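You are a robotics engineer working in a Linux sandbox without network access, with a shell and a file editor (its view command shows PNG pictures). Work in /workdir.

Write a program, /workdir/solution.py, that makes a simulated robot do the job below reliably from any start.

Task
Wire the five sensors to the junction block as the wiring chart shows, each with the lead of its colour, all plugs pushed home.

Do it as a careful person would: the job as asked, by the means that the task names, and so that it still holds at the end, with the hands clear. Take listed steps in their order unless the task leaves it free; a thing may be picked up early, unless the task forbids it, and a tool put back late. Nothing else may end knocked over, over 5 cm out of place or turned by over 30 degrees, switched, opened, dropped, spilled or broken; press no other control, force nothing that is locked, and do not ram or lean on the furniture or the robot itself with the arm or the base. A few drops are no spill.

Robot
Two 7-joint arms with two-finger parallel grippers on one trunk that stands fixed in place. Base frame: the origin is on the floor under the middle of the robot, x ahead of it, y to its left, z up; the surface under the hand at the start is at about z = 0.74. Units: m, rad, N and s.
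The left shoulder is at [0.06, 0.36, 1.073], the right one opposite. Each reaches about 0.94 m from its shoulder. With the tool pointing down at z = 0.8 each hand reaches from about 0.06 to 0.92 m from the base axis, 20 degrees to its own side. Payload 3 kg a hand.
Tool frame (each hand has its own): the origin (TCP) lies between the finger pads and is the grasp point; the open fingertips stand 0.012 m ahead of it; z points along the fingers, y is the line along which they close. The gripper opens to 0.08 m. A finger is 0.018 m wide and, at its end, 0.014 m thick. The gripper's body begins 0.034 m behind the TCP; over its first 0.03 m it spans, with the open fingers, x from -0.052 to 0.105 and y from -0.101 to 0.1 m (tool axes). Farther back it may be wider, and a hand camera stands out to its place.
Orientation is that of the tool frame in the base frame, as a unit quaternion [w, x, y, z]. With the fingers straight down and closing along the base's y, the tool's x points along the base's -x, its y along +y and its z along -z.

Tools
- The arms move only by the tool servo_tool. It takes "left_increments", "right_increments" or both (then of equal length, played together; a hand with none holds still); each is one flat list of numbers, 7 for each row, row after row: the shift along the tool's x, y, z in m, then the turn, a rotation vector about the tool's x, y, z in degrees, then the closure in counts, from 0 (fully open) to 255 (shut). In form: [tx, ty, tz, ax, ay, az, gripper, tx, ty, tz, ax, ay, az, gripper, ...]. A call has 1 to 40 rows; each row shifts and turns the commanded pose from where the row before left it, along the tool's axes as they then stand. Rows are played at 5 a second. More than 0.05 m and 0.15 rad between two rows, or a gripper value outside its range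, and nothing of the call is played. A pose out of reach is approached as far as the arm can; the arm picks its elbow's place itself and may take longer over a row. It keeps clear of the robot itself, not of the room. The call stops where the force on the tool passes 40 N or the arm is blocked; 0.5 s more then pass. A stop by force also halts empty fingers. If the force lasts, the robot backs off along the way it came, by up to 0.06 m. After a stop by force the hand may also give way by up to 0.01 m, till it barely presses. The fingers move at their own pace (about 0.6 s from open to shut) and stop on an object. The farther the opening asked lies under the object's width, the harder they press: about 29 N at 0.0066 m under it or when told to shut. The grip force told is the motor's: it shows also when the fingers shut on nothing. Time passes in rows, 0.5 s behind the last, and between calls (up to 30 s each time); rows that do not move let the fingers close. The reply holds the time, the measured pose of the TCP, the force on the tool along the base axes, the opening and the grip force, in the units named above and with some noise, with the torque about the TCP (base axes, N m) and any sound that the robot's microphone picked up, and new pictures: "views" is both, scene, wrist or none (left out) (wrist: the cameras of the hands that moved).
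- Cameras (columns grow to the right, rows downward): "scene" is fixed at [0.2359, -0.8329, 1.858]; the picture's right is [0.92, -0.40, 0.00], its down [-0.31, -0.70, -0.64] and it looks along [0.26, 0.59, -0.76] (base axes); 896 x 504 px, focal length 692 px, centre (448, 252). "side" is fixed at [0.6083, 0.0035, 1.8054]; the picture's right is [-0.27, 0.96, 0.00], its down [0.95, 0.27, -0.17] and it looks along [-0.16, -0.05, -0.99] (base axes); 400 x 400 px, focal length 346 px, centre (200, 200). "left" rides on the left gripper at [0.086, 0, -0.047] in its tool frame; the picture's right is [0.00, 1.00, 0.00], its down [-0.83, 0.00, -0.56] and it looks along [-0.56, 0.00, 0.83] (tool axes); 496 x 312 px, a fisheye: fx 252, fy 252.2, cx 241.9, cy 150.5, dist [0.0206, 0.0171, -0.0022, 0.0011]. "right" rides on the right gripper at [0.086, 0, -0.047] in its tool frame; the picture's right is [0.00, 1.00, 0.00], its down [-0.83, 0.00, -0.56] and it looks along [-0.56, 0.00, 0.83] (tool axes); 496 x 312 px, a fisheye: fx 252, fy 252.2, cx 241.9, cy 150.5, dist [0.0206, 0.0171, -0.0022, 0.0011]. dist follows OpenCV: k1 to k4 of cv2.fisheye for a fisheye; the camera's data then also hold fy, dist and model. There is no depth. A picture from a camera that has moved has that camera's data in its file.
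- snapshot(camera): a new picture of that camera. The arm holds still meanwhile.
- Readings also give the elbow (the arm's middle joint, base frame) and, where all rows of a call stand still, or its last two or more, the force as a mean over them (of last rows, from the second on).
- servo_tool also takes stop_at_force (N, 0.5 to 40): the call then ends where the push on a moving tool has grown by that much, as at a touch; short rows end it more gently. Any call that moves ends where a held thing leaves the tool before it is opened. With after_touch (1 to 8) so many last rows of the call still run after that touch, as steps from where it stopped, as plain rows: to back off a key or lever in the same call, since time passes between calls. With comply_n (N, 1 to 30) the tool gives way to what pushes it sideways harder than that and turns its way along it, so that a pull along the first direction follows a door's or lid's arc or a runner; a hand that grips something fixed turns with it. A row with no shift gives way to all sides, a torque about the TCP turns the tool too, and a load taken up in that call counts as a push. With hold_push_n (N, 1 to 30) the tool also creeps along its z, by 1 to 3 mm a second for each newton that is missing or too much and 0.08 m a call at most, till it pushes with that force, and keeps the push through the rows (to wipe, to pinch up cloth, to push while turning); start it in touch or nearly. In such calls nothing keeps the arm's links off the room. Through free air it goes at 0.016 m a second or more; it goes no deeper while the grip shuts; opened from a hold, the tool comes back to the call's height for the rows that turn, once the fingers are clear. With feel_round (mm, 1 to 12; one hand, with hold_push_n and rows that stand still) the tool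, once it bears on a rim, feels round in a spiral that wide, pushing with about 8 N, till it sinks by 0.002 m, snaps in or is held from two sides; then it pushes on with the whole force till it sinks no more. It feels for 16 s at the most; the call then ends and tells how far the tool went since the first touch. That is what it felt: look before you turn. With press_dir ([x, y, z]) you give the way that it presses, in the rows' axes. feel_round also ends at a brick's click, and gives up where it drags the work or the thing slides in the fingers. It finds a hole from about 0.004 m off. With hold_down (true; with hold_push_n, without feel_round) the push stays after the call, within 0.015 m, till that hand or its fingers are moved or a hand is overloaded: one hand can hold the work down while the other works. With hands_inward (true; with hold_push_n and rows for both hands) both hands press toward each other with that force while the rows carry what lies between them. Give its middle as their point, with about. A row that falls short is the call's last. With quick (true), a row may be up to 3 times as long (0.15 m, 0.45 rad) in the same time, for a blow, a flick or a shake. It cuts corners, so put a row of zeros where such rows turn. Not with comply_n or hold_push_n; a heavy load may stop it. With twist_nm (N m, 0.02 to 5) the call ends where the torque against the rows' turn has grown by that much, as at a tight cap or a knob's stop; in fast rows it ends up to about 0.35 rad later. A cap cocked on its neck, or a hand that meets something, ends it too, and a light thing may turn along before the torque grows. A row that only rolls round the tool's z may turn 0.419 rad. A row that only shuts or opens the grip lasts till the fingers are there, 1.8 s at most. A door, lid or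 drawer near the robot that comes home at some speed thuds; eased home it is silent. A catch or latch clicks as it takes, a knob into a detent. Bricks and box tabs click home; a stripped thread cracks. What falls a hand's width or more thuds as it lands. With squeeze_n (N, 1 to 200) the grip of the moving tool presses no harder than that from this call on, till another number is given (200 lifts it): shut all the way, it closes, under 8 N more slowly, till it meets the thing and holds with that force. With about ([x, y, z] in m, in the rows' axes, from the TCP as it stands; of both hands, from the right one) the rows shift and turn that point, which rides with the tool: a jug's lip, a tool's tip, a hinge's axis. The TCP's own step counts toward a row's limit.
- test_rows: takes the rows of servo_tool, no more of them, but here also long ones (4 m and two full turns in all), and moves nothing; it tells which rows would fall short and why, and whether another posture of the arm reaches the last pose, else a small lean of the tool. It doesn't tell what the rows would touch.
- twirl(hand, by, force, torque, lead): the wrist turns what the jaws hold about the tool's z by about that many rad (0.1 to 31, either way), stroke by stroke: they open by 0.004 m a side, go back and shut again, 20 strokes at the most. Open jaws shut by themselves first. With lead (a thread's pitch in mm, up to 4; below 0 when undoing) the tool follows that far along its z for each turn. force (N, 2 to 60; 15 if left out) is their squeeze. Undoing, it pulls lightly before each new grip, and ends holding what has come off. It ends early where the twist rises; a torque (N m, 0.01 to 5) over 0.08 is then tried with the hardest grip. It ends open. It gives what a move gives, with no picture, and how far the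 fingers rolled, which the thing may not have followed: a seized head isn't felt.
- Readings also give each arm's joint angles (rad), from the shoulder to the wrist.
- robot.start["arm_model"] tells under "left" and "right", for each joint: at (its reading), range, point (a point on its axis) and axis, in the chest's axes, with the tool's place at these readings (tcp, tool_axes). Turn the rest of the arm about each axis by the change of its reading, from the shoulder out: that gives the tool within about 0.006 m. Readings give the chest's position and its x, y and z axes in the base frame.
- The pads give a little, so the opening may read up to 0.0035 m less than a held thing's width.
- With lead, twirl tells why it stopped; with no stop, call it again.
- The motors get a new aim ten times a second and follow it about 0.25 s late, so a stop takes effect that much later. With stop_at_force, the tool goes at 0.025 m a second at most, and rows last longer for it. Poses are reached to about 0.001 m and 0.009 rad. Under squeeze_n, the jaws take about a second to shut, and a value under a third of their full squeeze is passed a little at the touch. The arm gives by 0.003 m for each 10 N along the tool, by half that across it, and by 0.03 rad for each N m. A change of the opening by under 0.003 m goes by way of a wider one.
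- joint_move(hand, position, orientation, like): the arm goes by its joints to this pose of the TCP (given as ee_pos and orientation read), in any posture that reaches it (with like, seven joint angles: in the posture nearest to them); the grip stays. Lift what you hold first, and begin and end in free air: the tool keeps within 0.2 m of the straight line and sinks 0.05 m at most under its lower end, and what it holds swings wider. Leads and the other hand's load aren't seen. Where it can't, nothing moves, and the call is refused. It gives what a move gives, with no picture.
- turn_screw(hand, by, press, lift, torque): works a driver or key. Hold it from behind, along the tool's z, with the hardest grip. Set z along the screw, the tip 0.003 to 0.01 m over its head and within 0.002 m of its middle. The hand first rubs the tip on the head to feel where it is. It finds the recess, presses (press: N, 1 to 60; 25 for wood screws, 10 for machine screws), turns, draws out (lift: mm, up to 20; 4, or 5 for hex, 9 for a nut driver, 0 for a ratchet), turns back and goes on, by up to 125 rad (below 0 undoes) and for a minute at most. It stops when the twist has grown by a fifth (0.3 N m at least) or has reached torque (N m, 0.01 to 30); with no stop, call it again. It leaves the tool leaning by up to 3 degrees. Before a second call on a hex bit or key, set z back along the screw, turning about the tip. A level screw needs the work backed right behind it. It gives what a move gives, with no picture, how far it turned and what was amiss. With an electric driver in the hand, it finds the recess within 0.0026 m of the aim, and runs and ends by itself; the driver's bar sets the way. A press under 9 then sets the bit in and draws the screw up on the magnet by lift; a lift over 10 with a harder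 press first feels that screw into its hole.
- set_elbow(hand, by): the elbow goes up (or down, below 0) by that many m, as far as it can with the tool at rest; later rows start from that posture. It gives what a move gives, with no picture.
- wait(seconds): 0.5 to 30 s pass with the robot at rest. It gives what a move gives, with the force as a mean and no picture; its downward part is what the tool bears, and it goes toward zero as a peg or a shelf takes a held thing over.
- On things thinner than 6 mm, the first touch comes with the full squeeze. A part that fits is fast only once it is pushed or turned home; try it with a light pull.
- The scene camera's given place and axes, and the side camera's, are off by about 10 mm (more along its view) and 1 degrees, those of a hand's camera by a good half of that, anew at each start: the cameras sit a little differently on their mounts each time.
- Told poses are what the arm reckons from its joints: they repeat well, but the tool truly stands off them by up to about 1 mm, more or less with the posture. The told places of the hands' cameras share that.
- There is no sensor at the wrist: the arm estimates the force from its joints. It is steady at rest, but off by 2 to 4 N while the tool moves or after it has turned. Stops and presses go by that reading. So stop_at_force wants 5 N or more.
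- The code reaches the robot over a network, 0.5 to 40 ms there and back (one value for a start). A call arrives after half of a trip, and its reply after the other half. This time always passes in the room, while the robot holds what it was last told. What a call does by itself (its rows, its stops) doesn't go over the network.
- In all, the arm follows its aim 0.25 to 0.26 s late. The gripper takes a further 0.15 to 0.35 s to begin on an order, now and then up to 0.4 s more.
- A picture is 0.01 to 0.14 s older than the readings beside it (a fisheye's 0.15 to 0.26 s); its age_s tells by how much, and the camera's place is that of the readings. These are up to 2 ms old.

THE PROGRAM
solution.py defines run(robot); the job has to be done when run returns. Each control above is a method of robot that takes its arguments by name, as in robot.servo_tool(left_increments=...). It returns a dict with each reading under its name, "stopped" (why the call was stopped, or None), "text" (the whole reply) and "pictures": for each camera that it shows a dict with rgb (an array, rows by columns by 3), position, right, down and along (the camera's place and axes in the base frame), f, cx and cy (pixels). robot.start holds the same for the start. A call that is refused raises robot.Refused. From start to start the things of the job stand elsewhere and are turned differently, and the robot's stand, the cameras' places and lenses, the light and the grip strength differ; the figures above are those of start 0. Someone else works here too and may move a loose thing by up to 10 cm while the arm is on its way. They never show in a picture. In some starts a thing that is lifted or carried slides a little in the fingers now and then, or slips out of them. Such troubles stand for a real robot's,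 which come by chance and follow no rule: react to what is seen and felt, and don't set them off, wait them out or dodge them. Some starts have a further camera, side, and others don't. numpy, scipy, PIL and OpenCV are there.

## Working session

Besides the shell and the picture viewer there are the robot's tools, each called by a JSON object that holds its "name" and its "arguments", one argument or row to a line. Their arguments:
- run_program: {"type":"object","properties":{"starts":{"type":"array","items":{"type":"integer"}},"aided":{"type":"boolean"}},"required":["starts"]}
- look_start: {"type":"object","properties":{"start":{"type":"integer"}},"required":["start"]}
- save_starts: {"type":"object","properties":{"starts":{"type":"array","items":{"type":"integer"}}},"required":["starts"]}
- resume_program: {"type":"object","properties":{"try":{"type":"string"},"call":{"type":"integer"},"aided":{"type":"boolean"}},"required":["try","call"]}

Start 0 reads:
time: 0.0
left_ee_pos: [0.5966, 0.2849, 1.049]
left_orientation: [0.0, 0.0, 1.0, 0.0]
left_force: [0.0, 0.0, 0.0]
left_wrist_torque: [0.0, 0.0, 0.0]
left_finger_gap: 0.0801
left_grip_force: 0.1
left_joint angles: [0.103, 0.005, 0.037, 2.121, 0.0, 1.016, 0.14]
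left_elbow: [0.1428, 0.348, 1.389]
right_ee_pos: [0.4955, -0.1988, 0.9999]
right_orientation: [0.0, 0.0, 1.0, 0.0]
right_force: [0.0, 0.0, 0.0]
right_wrist_torque: [0.0, 0.0, 0.0]
right_finger_gap: 0.0801
right_grip_force: 0.0
right_joint angles: [0.25, -0.154, 0.105, 2.443, 0.021, 0.852, 0.339]
right_elbow: [0.09, -0.3441, 1.3981]
chest position: [0.0002, 0.0001, 1.0731]
chest axes: [[1.0, 0.0, 0.0], [0.0, 1.0, 0.0], [0.0, 0.0, 1.0]]
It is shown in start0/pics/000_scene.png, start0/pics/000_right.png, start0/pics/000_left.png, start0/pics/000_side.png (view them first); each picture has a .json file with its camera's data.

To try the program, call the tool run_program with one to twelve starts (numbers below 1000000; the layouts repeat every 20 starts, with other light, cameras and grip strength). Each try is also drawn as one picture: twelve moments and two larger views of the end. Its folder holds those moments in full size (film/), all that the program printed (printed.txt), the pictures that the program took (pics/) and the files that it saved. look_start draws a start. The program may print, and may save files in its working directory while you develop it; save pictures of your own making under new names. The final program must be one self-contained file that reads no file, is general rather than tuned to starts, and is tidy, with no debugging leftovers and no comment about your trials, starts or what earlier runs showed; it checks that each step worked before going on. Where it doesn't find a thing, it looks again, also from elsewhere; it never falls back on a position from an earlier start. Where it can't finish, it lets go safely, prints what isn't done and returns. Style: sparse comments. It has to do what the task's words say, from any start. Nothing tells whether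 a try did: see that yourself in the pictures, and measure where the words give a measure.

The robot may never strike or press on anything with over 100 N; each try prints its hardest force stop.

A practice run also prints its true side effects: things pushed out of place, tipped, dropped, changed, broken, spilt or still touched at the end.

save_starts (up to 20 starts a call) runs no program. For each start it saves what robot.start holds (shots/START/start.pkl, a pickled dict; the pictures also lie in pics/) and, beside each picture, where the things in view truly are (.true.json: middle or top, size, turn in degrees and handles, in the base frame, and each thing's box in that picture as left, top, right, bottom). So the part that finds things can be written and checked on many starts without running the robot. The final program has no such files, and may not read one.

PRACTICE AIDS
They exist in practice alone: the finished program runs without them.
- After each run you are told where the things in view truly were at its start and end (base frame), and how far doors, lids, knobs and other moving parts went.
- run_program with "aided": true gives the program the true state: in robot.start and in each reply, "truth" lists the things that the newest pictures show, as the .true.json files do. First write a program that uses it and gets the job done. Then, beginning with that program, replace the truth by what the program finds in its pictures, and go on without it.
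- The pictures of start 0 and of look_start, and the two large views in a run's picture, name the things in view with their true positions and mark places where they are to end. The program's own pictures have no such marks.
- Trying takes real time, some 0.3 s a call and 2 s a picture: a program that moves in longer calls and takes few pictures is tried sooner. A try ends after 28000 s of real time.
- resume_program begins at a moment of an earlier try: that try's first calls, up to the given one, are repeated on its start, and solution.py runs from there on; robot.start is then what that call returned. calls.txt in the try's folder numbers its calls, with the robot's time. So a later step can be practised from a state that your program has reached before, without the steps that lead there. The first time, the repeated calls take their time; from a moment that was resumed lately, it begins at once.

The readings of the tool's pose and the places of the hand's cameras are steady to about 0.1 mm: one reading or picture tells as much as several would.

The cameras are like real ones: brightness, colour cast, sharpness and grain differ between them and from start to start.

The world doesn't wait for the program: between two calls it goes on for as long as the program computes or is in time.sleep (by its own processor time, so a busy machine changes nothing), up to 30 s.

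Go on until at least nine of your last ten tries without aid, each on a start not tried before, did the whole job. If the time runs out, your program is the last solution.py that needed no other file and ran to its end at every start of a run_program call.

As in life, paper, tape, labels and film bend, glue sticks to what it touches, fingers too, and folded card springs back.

```bash
cd /workdir && ls -laR . | head -50 && for f in start0/pics/*.json; do echo $f; cat $f; echo; done; nproc; free -g; python3 -V
```

```text
.:
total 16
drwxr-xr-x  4 agent agent 4096 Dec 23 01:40 .
drwxr-xr-x 22 root  root  4096 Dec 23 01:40 ..
drwxr-xr-x  2 agent agent 4096 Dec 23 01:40 pics
drwxr-xr-x  3 agent agent 4096 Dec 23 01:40 start0

./pics:
total 8
drwxr-xr-x 2 agent agent 4096 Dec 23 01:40 .
drwxr-xr-x 4 agent agent 4096 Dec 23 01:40 ..

./start0:
total 12
drwxr-xr-x 3 agent agent 4096 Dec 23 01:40 .
drwxr-xr-x 4 agent agent 4096 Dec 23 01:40 ..
drwxr-xr-x 2 agent agent 4096 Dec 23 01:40 pics

./start0/pics:
total 1392
drwxr-xr-x 2 agent agent   4096 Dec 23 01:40 .
drwxr-xr-x 3 agent agent   4096 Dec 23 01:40 ..
-rw-r--r-- 1 agent agent    272 Jan  1  1970 000_left.json
-rw-r--r-- 1 agent agent 255309 Jan  1  1970 000_left.png
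-rw-r--r-- 1 agent agent    269 Jan  1  1970 000_right.json
-rw-r--r-- 1 agent agent 239269 Jan  1  1970 000_right.png
-rw-r--r-- 1 agent agent    198 Jan  1  1970 000_scene.json
-rw-r--r-- 1 agent agent 651545 Jan  1  1970 000_scene.png
-rw-r--r-- 1 agent agent    197 Jan  1  1970 000_side.json
-rw-r--r-- 1 agent agent 242803 Jan  1  1970 000_side.png
start0/pics/000_left.json
{"position": [0.5127, 0.2854, 1.0969], "right": [-0.0001, 1.0, 0.0001], "down": [0.8269, -0.0001, 0.5623], "along": [0.5623, 0.0002, -0.8269], "f": 252.0, "cx": 241.9, "cy": 150.5, "fy": 252.2, "dist": [0.0206, 0.0171, -0.0022, 0.0011], "model": "fisheye", "age_s": 0.181}
start0/pics/000_right.json
{"position": [0.411, -0.199, 1.0478], "right": [-0.0015, 1.0, -0.0002], "down": [0.827, 0.0013, 0.5622], "along": [0.5622, 0.0006, -0.827], "f": 252.0, "cx": 241.9, "cy": 150.5, "fy": 252.2, "dist": [0.0206, 0.0171, -0.0022, 0.0011], "model": "fisheye", "age_s": 0.211}
start0/pics/000_scene.json
{"position": [0.2359, -0.8329, 1.858], "right": [0.9158, -0.4017, 0.0], "down": [-0.3072, -0.7003, -0.6444], "along": [0.2588, 0.5901, -0.7647], "f": 692.4, "cx": 448.0, "cy": 252.0, "age_s": 0.084}
start0/pics/000_side.json
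{"position": [0.6083, 0.0035, 1.8054], "right": [-0.2732, 0.962, 0.0], "down": [0.9483, 0.2693, -0.1678], "along": [-0.1614, -0.0458, -0.9858], "f": 346.3, "cx": 200.0, "cy": 200.0, "age_s": 0.099}
2
               total        used        free      shared  buff/cache   available
Mem:               3           0           3           0           0           3
Swap:              0           0           0
Python 3.13.15
```

View /workdir/start0/pics/000_scene.png

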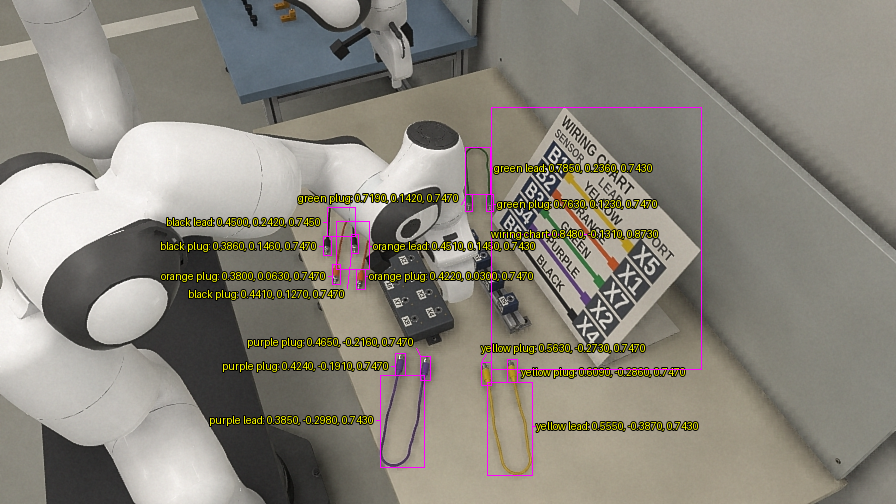

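View /workdir/start0/pics/000_right.png

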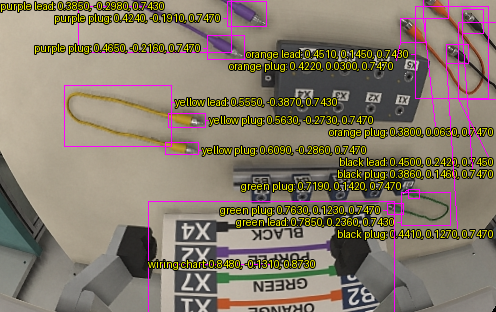

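View /workdir/start0/pics/000_left.png

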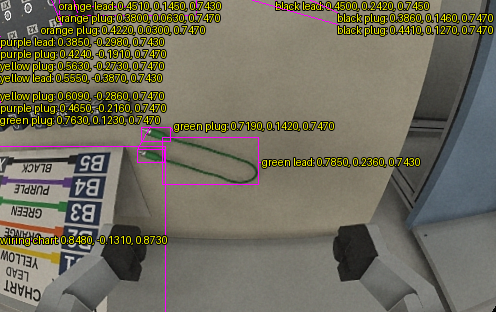

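View /workdir/start0/pics/000_side.png

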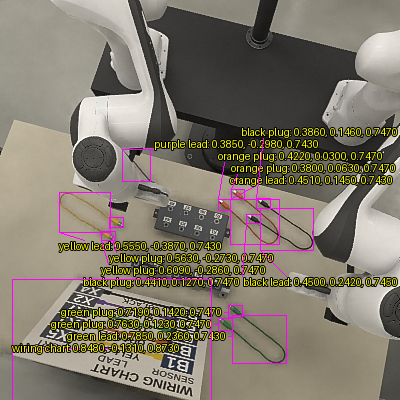

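{"name": "save_starts", "arguments": {
  "starts": [0,1,2,3,4,5,6,7,8,9,10,11,12,13,14,15,16,17,18,19]
}}

```text
shots/0: start.pkl, pics/000_scene.true.json, pics/000_right.true.json, pics/000_left.true.json, pics/000_side.true.json
shots/1: start.pkl, pics/000_scene.true.json, pics/000_right.true.json, pics/000_left.true.json, pics/000_side.true.json
shots/2: start.pkl, pics/000_scene.true.json, pics/000_right.true.json, pics/000_left.true.json, pics/000_side.true.json
shots/3: start.pkl, pics/000_scene.true.json, pics/000_right.true.json, pics/000_left.true.json, pics/000_side.true.json
shots/4: start.pkl, pics/000_scene.true.json, pics/000_right.true.json, pics/000_left.true.json, pics/000_side.true.json
shots/5: start.pkl, pics/000_scene.true.json, pics/000_right.true.json, pics/000_left.true.json, pics/000_side.true.json
shots/6: start.pkl, pics/000_scene.true.json, pics/000_right.true.json, pics/000_left.true.json, pics/000_side.true.json
shots/7: start.pkl, pics/000_scene.true.json, pics/000_right.true.json, pics/000_left.true.json, pics/000_side.true.json
shots/8: start.pkl, pics/000_scene.true.json, pics/000_right.true.json, pics/000_left.true.json, pics/000_side.true.json
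shots/9: start.pkl, pics/000_scene.true.json, pics/000_right.true.json, pics/000_left.true.json, pics/000_side.true.json
shots/10: start.pkl, pics/000_scene.true.json, pics/000_right.true.json, pics/000_left.true.json, pics/000_side.true.json
shots/11: start.pkl, pics/000_scene.true.json, pics/000_right.true.json, pics/000_left.true.json, pics/000_side.true.json
shots/12: start.pkl, pics/000_scene.true.json, pics/000_right.true.json, pics/000_left.true.json, pics/000_side.true.json
shots/13: start.pkl, pics/000_scene.true.json, pics/000_right.true.json, pics/000_left.true.json, pics/000_side.true.json
shots/14: start.pkl, pics/000_scene.true.json, pics/000_right.true.json, pics/000_left.true.json, pics/000_side.true.json
shots/15: start.pkl, pics/000_scene.true.json, pics/000_right.true.json, pics/000_left.true.json, pics/000_side.true.json
shots/16: start.pkl, pics/000_scene.true.json, pics/000_right.true.json, pics/000_left.true.json, pics/000_side.true.json
shots/17: start.pkl, pics/000_scene.true.json, pics/000_right.true.json, pics/000_left.true.json, pics/000_side.true.json
shots/18: start.pkl, pics/000_scene.true.json, pics/000_right.true.json, pics/000_left.true.json, pics/000_side.true.json
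shots/19: start.pkl, pics/000_scene.true.json, pics/000_right.true.json, pics/000_left.true.json, pics/000_side.true.json
```

```bash
cd /workdir && ls shots/0 shots/0/pics; cat shots/0/pics/000_scene.true.json; echo; python3 -c "
import pickle
d=pickle.load(open('shots/0/start.pkl','rb'))
for k,v in d.items():
    if k=='pictures':
        for c,p in v.items(): print(c,{kk:(vv if kk!='rgb' else vv.shape) for kk,vv in p.items()})
    else: print(k,repr(v))
"; pip list 2>/dev/null
```

```text
shots/0:
pics
start.pkl

shots/0/pics:
000_left.json
000_left.png
000_left.true.json
000_right.json
000_right.png
000_right.true.json
000_scene.json
000_scene.png
000_scene.true.json
000_side.json
000_side.png
000_side.true.json
{"time_s": 0.0, "things": [{"name": "yellow lead", "centre": [0.555, -0.387, 0.743], "corners": [[0.517, -0.453, 0.742], [0.552, -0.462, 0.742], [0.603, -0.308, 0.747], [0.557, -0.295, 0.747]], "top_z": 0.747, "box": [487, 382, 532, 475]}, {"name": "yellow plug", "centre": [0.563, -0.273, 0.747], "size": [0.014, 0.014, 0.05], "yaw": 161.0, "tilt": 90, "foot_top_z": [0.74, 0.754], "box": [481, 362, 491, 385]}, {"name": "yellow plug", "centre": [0.609, -0.286, 0.747], "size": [0.014, 0.014, 0.05], "yaw": -14.0, "tilt": 90, "foot_top_z": [0.74, 0.754], "box": [507, 359, 517, 382]}, {"name": "orange lead", "centre": [0.451, 0.145, 0.743], "corners": [[0.389, 0.084, 0.747], [0.432, 0.05, 0.747], [0.501, 0.197, 0.742], [0.465, 0.214, 0.742]], "top_z": 0.747, "box": [336, 221, 369, 269]}, {"name": "orange plug", "centre": [0.38, 0.063, 0.747], "size": [0.014, 0.014, 0.05], "yaw": 156.0, "tilt": 90, "foot_top_z": [0.74, 0.754], "box": [332, 264, 340, 284]}, {"name": "orange plug", "centre": [0.422, 0.03, 0.747], "size": [0.014, 0.014, 0.05], "yaw": 151.0, "tilt": 90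, "foot_top_z": [0.74, 0.754], "box": [356, 269, 365, 289]}, {"name": "green lead", "centre": [0.785, 0.236, 0.743], "corners": [[0.728, 0.163, 0.747], [0.772, 0.144, 0.747], [0.826, 0.299, 0.742], [0.797, 0.311, 0.742]], "top_z": 0.747, "box": [465, 147, 490, 194]}, {"name": "green plug", "centre": [0.719, 0.142, 0.747], "size": [0.014, 0.014, 0.05], "yaw": 153.0, "tilt": 90, "foot_top_z": [0.74, 0.754], "box": [465, 194, 472, 211]}, {"name": "green plug", "centre": [0.763, 0.123, 0.747], "size": [0.014, 0.014, 0.05], "yaw": 143.0, "tilt": 90, "foot_top_z": [0.74, 0.754], "box": [486, 194, 493, 211]}, {"name": "purple lead", "centre": [0.385, -0.298, 0.743], "corners": [[0.33, -0.351, 0.742], [0.357, -0.37, 0.742], [0.453, -0.235, 0.747], [0.412, -0.21, 0.747]], "top_z": 0.747, "box": [380, 375, 424, 467]}, {"name": "purple plug", "centre": [0.424, -0.191, 0.747], "size": [0.014, 0.014, 0.05], "yaw": 145.0, "tilt": 90, "foot_top_z": [0.74, 0.754], "box": [395, 353, 405, 375]}, {"name": "purple plug", "centre": [0.465, -0.216, 0.747], "size": [0.014, 0.014, 0.05], "yaw": -30.0, "tilt": 90, "foot_top_z": [0.74, 0.754], "box": [420, 356, 430, 380]}, {"name": "black lead", "centre": [0.45, 0.242, 0.745], "corners": [[0.394, 0.167, 0.747], [0.447, 0.149, 0.747], [0.486, 0.309, 0.744], [0.456, 0.318, 0.742]], "top_z": 0.748, "box": [327, 207, 355, 236]}, {"name": "black plug", "centre": [0.386, 0.146, 0.747], "size": [0.014, 0.014, 0.05], "yaw": 159.0, "tilt": 90, "foot_top_z": [0.739, 0.754], "box": [323, 236, 331, 255]}, {"name": "black plug", "centre": [0.441, 0.127, 0.747], "size": [0.014, 0.014, 0.05], "yaw": 172.0, "tilt": 89, "foot_top_z": [0.739, 0.755], "box": [351, 234, 358, 253]}, {"name": "wiring chart", "centre": [0.848, -0.131, 0.873], "size": [0.42, 0.193, 0.265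], "yaw": -88.0, "tilt": 0, "foot_top_z": [0.74, 1.005], "box": [491, 107, 701, 369]}]}
stopped None
text 'time: 0.0\nleft_ee_pos: [0.5966, 0.2849, 1.049]\nleft_orientation: [0.0, 0.0, 1.0, 0.0]\nleft_force: [0.0, 0.0, 0.0]\nleft_wrist_torque: [0.0, 0.0, 0.0]\nleft_finger_gap: 0.0801\nleft_grip_force: 0.1\nleft_joint angles: [0.103, 0.005, 0.037, 2.121, 0.0, 1.016, 0.14]\nleft_elbow: [0.1428, 0.348, 1.389]\nright_ee_pos: [0.4955, -0.1988, 0.9999]\nright_orientation: [0.0, 0.0, 1.0, 0.0]\nright_force: [0.0, 0.0, 0.0]\nright_wrist_torque: [0.0, 0.0, 0.0]\nright_finger_gap: 0.0801\nright_grip_force: 0.0\nright_joint angles: [0.25, -0.154, 0.105, 2.443, 0.021, 0.852, 0.339]\nright_elbow: [0.09, -0.3441, 1.3981]\nchest position: [0.0002, 0.0001, 1.0731]\nchest axes: [[1.0, 0.0, 0.0], [0.0, 1.0, 0.0], [0.0, 0.0, 1.0]]'
time 0.0
left_ee_pos [0.5966, 0.2849, 1.049]
left_orientation [0.0, 0.0, 1.0, 0.0]
left_force [0.0, 0.0, 0.0]
left_wrist_torque [0.0, 0.0, 0.0]
left_finger_gap 0.0801
left_grip_force 0.1
left_joint angles [0.103, 0.005, 0.037, 2.121, 0.0, 1.016, 0.14]
left_elbow [0.1428, 0.348, 1.389]
right_ee_pos [0.4955, -0.1988, 0.9999]
right_orientation [0.0, 0.0, 1.0, 0.0]
right_force [0.0, 0.0, 0.0]
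right_wrist_torque [0.0, 0.0, 0.0]
right_finger_gap 0.0801
right_grip_force 0.0
right_joint angles [0.25, -0.154, 0.105, 2.443, 0.021, 0.852, 0.339]
right_elbow [0.09, -0.3441, 1.3981]
chest position [0.0002, 0.0001, 1.0731]
chest axes [[1.0, 0.0, 0.0], [0.0, 1.0, 0.0], [0.0, 0.0, 1.0]]
scene {'position': array([ 0.2359, -0.8329,  1.858 ]), 'right': array([ 0.9158, -0.4017,  0.    ]), 'down': array([-0.3072, -0.7003, -0.6444]), 'along': array([ 0.2588,  0.5901, -0.7647]), 'f': 692.4, 'cx': 448.0, 'cy': 252.0, 'age_s': 0.084, 'rgb': (504, 896, 3)}
right {'position': array([ 0.411 , -0.199 ,  1.0478]), 'right': array([-1.5e-03,  1.0e+00, -2.0e-04]), 'down': array([0.827 , 0.0013, 0.5622]), 'along': array([ 5.622e-01,  6.000e-04, -8.270e-01]), 'f': 252.0, 'cx': 241.9, 'cy': 150.5, 'fy': 252.2, 'dist': array([ 0.0206,  0.0171, -0.0022,  0.0011]), 'model': 'fisheye', 'age_s': 0.211, 'rgb': (312, 496, 3)}
left {'position': array([0.5127, 0.2854, 1.0969]), 'right': array([-1.e-04,  1.e+00,  1.e-04]), 'down': array([ 8.269e-01, -1.000e-04,  5.623e-01]), 'along': array([ 5.623e-01,  2.000e-04, -8.269e-01]), 'f': 252.0, 'cx': 241.9, 'cy': 150.5, 'fy': 252.2, 'dist': array([ 0.0206,  0.0171, -0.0022,  0.0011]), 'model': 'fisheye', 'age_s': 0.181, 'rgb': (312, 496, 3)}
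side {'position': array([0.6083, 0.0035, 1.8054]), 'right': array([-0.2732,  0.962 ,  0.    ]), 'down': array([ 0.9483,  0.2693, -0.1678]), 'along': array([-0.1614, -0.0458, -0.9858]), 'f': 346.3, 'cx': 200.0, 'cy': 200.0, 'age_s': 0.099, 'rgb': (400, 400, 3)}
arm_model {'left': {'at': [0.10263, 0.00541, 0.03683, 2.1211, -0.0007, 1.01526, 0.1391], 'range': [[-2.86234, 2.86234], [-1.72788, 1.72788], [-2.86234, 2.86234], [0.10472, 3.03687], [-2.86234, 2.86234], [-0.57596, 3.12414], [-3.64774, 2.07694]], 'point': [[0.06, 0.36, 0.0], [0.06, 0.36, 0.0], [0.0617, 0.3598, 0.316], [0.1434, 0.3484, 0.3155], [0.5096, 0.2969, 0.1831], [0.5096, 0.2969, 0.1831], [0.5967, 0.2847, 0.076]], 'axis': [[0.0, 0.0, -1.0], [0.1025, 0.9947, 0.0], [-0.0054, 0.0006, -1.0], [0.139, 0.9903, -0.0002], [-0.8413, 0.1182, 0.5276], [0.1393, 0.9902, 0.0004], [0.0002, -0.0004, 1.0]], 'slides': [False, False, False, False, False, False, False], 'tcp': [0.5967, 0.2848, -0.024], 'tool_axes': [[-1.0, 0.0006, 0.0002], [0.0006, 1.0, 0.0004], [-0.0002, 0.0004, -1.0]]}, 'right': {'at': [0.24906, -0.15394, 0.10437, 2.44311, 0.02112, 0.85207, 0.33772], 'range': [[-2.86234, 2.86234], [-1.72788, 1.72788], [-2.86234, 2.86234], [0.10472, 3.03687], [-2.86234, 2.86234], [-0.57596, 3.12414], [-3.64774, 2.07694]], 'point': [[0.06, -0.36, 0.0], [0.06, -0.36, 0.0], [0.0131, -0.3719, 0.3123], [0.0895, -0.3436, 0.3248], [0.4127, -0.2281, 0.1339], [0.4127, -0.2281, 0.1339], [0.4957, -0.1989, 0.0269]], 'axis': [[0.0, 0.0, 1.0], [-0.2464, 0.9692, 0.0], [-0.1486, -0.0378, 0.9882], [-0.3449, 0.9385, -0.016], [0.7097, 0.2496, -0.6588], [-0.3318, 0.9433, -0.0001], [-0.0004, -0.0002, -1.0]], 'slides': [False, False, False, False, False, False, False], 'tcp': [0.4956, -0.1989, -0.0731], 'tool_axes': [[-1.0, -0.0005, 0.0004], [-0.0005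, 1.0, -0.0002], [-0.0004, -0.0002, -1.0]]}}
```

View /workdir/v/scene0.jpg

```text
The path /workdir/v/scene0.jpg does not exist. Please provide a valid path.
```

```bash
cd /workdir && mkdir -p v && python3 -c "
import pickle,cv2,numpy as np
np.set_printoptions(suppress=True,linewidth=200)
for g in range(0,20,4):
  ims=[]
  for s in range(g,g+4):
    d=pickle.load(open(f'shots/{s}/start.pkl','rb'));p=d['pictures']
    im=p['scene']['rgb'][:,:,::-1].copy()
    cv2.putText(im,str(s),(10,30),0,1,(0,0,255),2)
    ims.append(im)
    print(s,d['left_ee_pos'],d['right_ee_pos'],d['chest position'],p['scene']['position'],p['scene']['f'],'side' in p and (p['side']['position'],p['side']['f']), p['left']['f'],p['left']['cx'],p['left']['rgb'].shape,p['left']['dist'])
  cv2.imwrite(f'v/scene{g}.jpg',np.vstack([np.hstack(ims[:2]),np.hstack(ims[2:])]))
import scipy; print(scipy.__version__,cv2.__version__,np.__version__)
"
```

```text
0 [0.5966, 0.2849, 1.049] [0.4955, -0.1988, 0.9999] [0.0002, 0.0001, 1.0731] [ 0.2359 -0.8329  1.858 ] 692.4 (array([0.6083, 0.0035, 1.8054]), 346.3) 252.0 241.9 (312, 496, 3) [ 0.0206  0.0171 -0.0022  0.0011]
1 [0.5836, 0.2928, 1.028] [0.6336, -0.1988, 1.0731] [-0.0, 0.0, 1.0728] [ 0.2616 -0.7441  1.3408] 649.1 (array([0.8764, 0.0233, 1.7535]), 394.6) 252.0 241.9 (312, 496, 3) [ 0.0206  0.0171 -0.0022  0.0011]
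2 [0.6479, 0.1969, 1.017] [0.4831, -0.1903, 1.0122] [0.0001, 0.0001, 1.0731] [ 0.3362 -0.7692  1.4739] 546.1 (array([ 0.5754, -0.1679,  1.8191]), 380.2) 252.0 241.9 (312, 496, 3) [ 0.0206  0.0171 -0.0022  0.0011]
3 [0.4768, 0.314, 1.0323] [0.5517, -0.1435, 1.0221] [0.0001, 0.0001, 1.0727] [0.6047 0.8667 1.391 ] 592.6 (array([0.7279, 0.1199, 2.1797]), 509.0) 252.0 241.9 (312, 496, 3) [ 0.0206  0.0171 -0.0022  0.0011]
4 [0.5587, 0.2171, 1.0119] [0.4878, -0.1995, 1.0258] [-0.0001, -0.0, 1.073] [0.7867 0.7608 1.8006] 692.4 (array([ 0.0446, -0.5955,  1.558 ]), 549.5) 252.0 241.9 (312, 496, 3) [ 0.0206  0.0171 -0.0022  0.0011]
5 [0.5493, 0.1973, 1.038] [0.5774, -0.2652, 1.067] [-0.0001, -0.0002, 1.0729] [ 0.0924 -0.6566  1.3829] 658.8 (array([ 0.8072, -0.1941,  1.806 ]), 397.1) 252.0 241.9 (312, 496, 3) [ 0.0206  0.0171 -0.0022  0.0011]
6 [0.5869, 0.3234, 1.049] [0.6541, -0.2191, 1.0297] [0.0, 0.0, 1.0729] [0.099  1.052  1.5351] 692.4 (array([0.402, 0.066, 1.84 ]), 360.0) 252.0 241.9 (312, 496, 3) [ 0.0206  0.0171 -0.0022  0.0011]
7 [0.4421, 0.2619, 0.9995] [0.5286, -0.2209, 1.0745] [0.0001, -0.0, 1.0731] [0.7638 0.6064 1.5615] 485.5 (array([ 0.1858, -0.0466,  1.7913]), 360.3) 252.0 241.9 (312, 496, 3) [ 0.0206  0.0171 -0.0022  0.0011]
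8 [0.4881, 0.203, 0.99] [0.5423, -0.2022, 1.0317] [0.0001, -0.0, 1.073] [ 0.0417 -0.6638  1.3463] 651.6 (array([ 0.5396, -0.2983,  2.139 ]), 549.5) 252.0 241.9 (312, 496, 3) [ 0.0206  0.0171 -0.0022  0.0011]
9 [0.4102, 0.3129, 1.0431] [0.4803, -0.0688, 1.0459] [-0.0002, -0.0, 1.0728] [ 0.8444 -0.2868  1.6522] 524.0 (array([0.2488, 0.1692, 1.7842]), 342.7) 252.0 241.9 (312, 496, 3) [ 0.0206  0.0171 -0.0022  0.0011]
10 [0.4273, 0.3641, 1.0054] [0.5174, -0.0875, 1.04] [0.0, 0.0001, 1.0731] [-0.0901 -0.3072  1.4231] 692.4 (array([0.879 , 0.0966, 1.7439]), 359.8) 252.0 241.9 (312, 496, 3) [ 0.0206  0.0171 -0.0022  0.0011]
11 [0.6423, 0.2106, 1.0774] [0.503, -0.2805, 1.0489] [-0.0001, -0.0001, 1.0731] [ 0.3212 -1.3735  1.9573] 692.4 (array([ 0.5823, -0.1648,  1.8223]), 315.9) 252.0 241.9 (312, 496, 3) [ 0.0206  0.0171 -0.0022  0.0011]
12 [0.5401, 0.2002, 1.0878] [0.4761, -0.2522, 1.0652] [-0.0, 0.0001, 1.073] [ 0.8509 -0.5097  1.6371] 510.1 (array([ 0.3291, -0.0276,  1.7827]), 371.4) 252.0 241.9 (312, 496, 3) [ 0.0206  0.0171 -0.0022  0.0011]
13 [0.4865, 0.4584, 1.0456] [0.4077, -0.0487, 1.0796] [-0.0001, -0.0001, 1.0731] [ 0.9148 -0.3142  1.5915] 521.8 (array([ 0.1897, -0.002 ,  2.1317]), 510.1) 252.0 241.9 (312, 496, 3) [ 0.0206  0.0171 -0.0022  0.0011]
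14 [0.4904, 0.1585, 1.0472] [0.5868, -0.2767, 1.089] [-0.0001, 0.0001, 1.073] [ 0.896  -0.5312  1.5387] 546.1 (array([ 0.3013, -0.0967,  1.7926]), 333.2) 252.0 241.9 (312, 496, 3) [ 0.0206  0.0171 -0.0022  0.0011]
15 [0.4497, 0.3154, 1.0222] [0.4828, -0.0503, 0.9967] [-0.0002, -0.0001, 1.073] [ 0.857  -0.4759  1.5918] 516.5 (array([0.2847, 0.0365, 1.8261]), 409.2) 252.0 241.9 (312, 496, 3) [ 0.0206  0.0171 -0.0022  0.0011]
16 [0.5296, 0.2399, 1.0412] [0.524, -0.1024, 1.0325] [-0.0, -0.0001, 1.0731] [ 0.2069 -0.7538  1.3736] 642.1 (array([ 0.4744, -0.2617,  2.1414]), 535.7) 252.0 241.9 (312, 496, 3) [ 0.0206  0.0171 -0.0022  0.0011]
17 [0.6524, 0.2142, 1.0159] [0.5559, -0.2539, 1.0616] [-0.0002, -0.0001, 1.0728] [ 0.8718 -0.5459  1.5502] 532.1 (array([0.0983, 0.0337, 1.7563]), 362.9) 252.0 241.9 (312, 496, 3) [ 0.0206  0.0171 -0.0022  0.0011]
18 [0.5169, 0.3296, 1.0505] [0.6232, -0.1503, 1.079] [0.0001, -0.0, 1.073] [-0.029  -0.9653  1.5054] 692.4 (array([0.1327, 0.0388, 1.728 ]), 329.0) 252.0 241.9 (312, 496, 3) [ 0.0206  0.0171 -0.0022  0.0011]
19 [0.5994, 0.3165, 1.0943] [0.5722, -0.2255, 1.0775] [0.0001, -0.0, 1.0731] [ 0.0431 -0.5915  1.3462] 692.4 (array([0.3167, 0.0677, 1.7503]), 313.3) 252.0 241.9 (312, 496, 3) [ 0.0206  0.0171 -0.0022  0.0011]
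1.16.1 4.12.0 2.3.5
```

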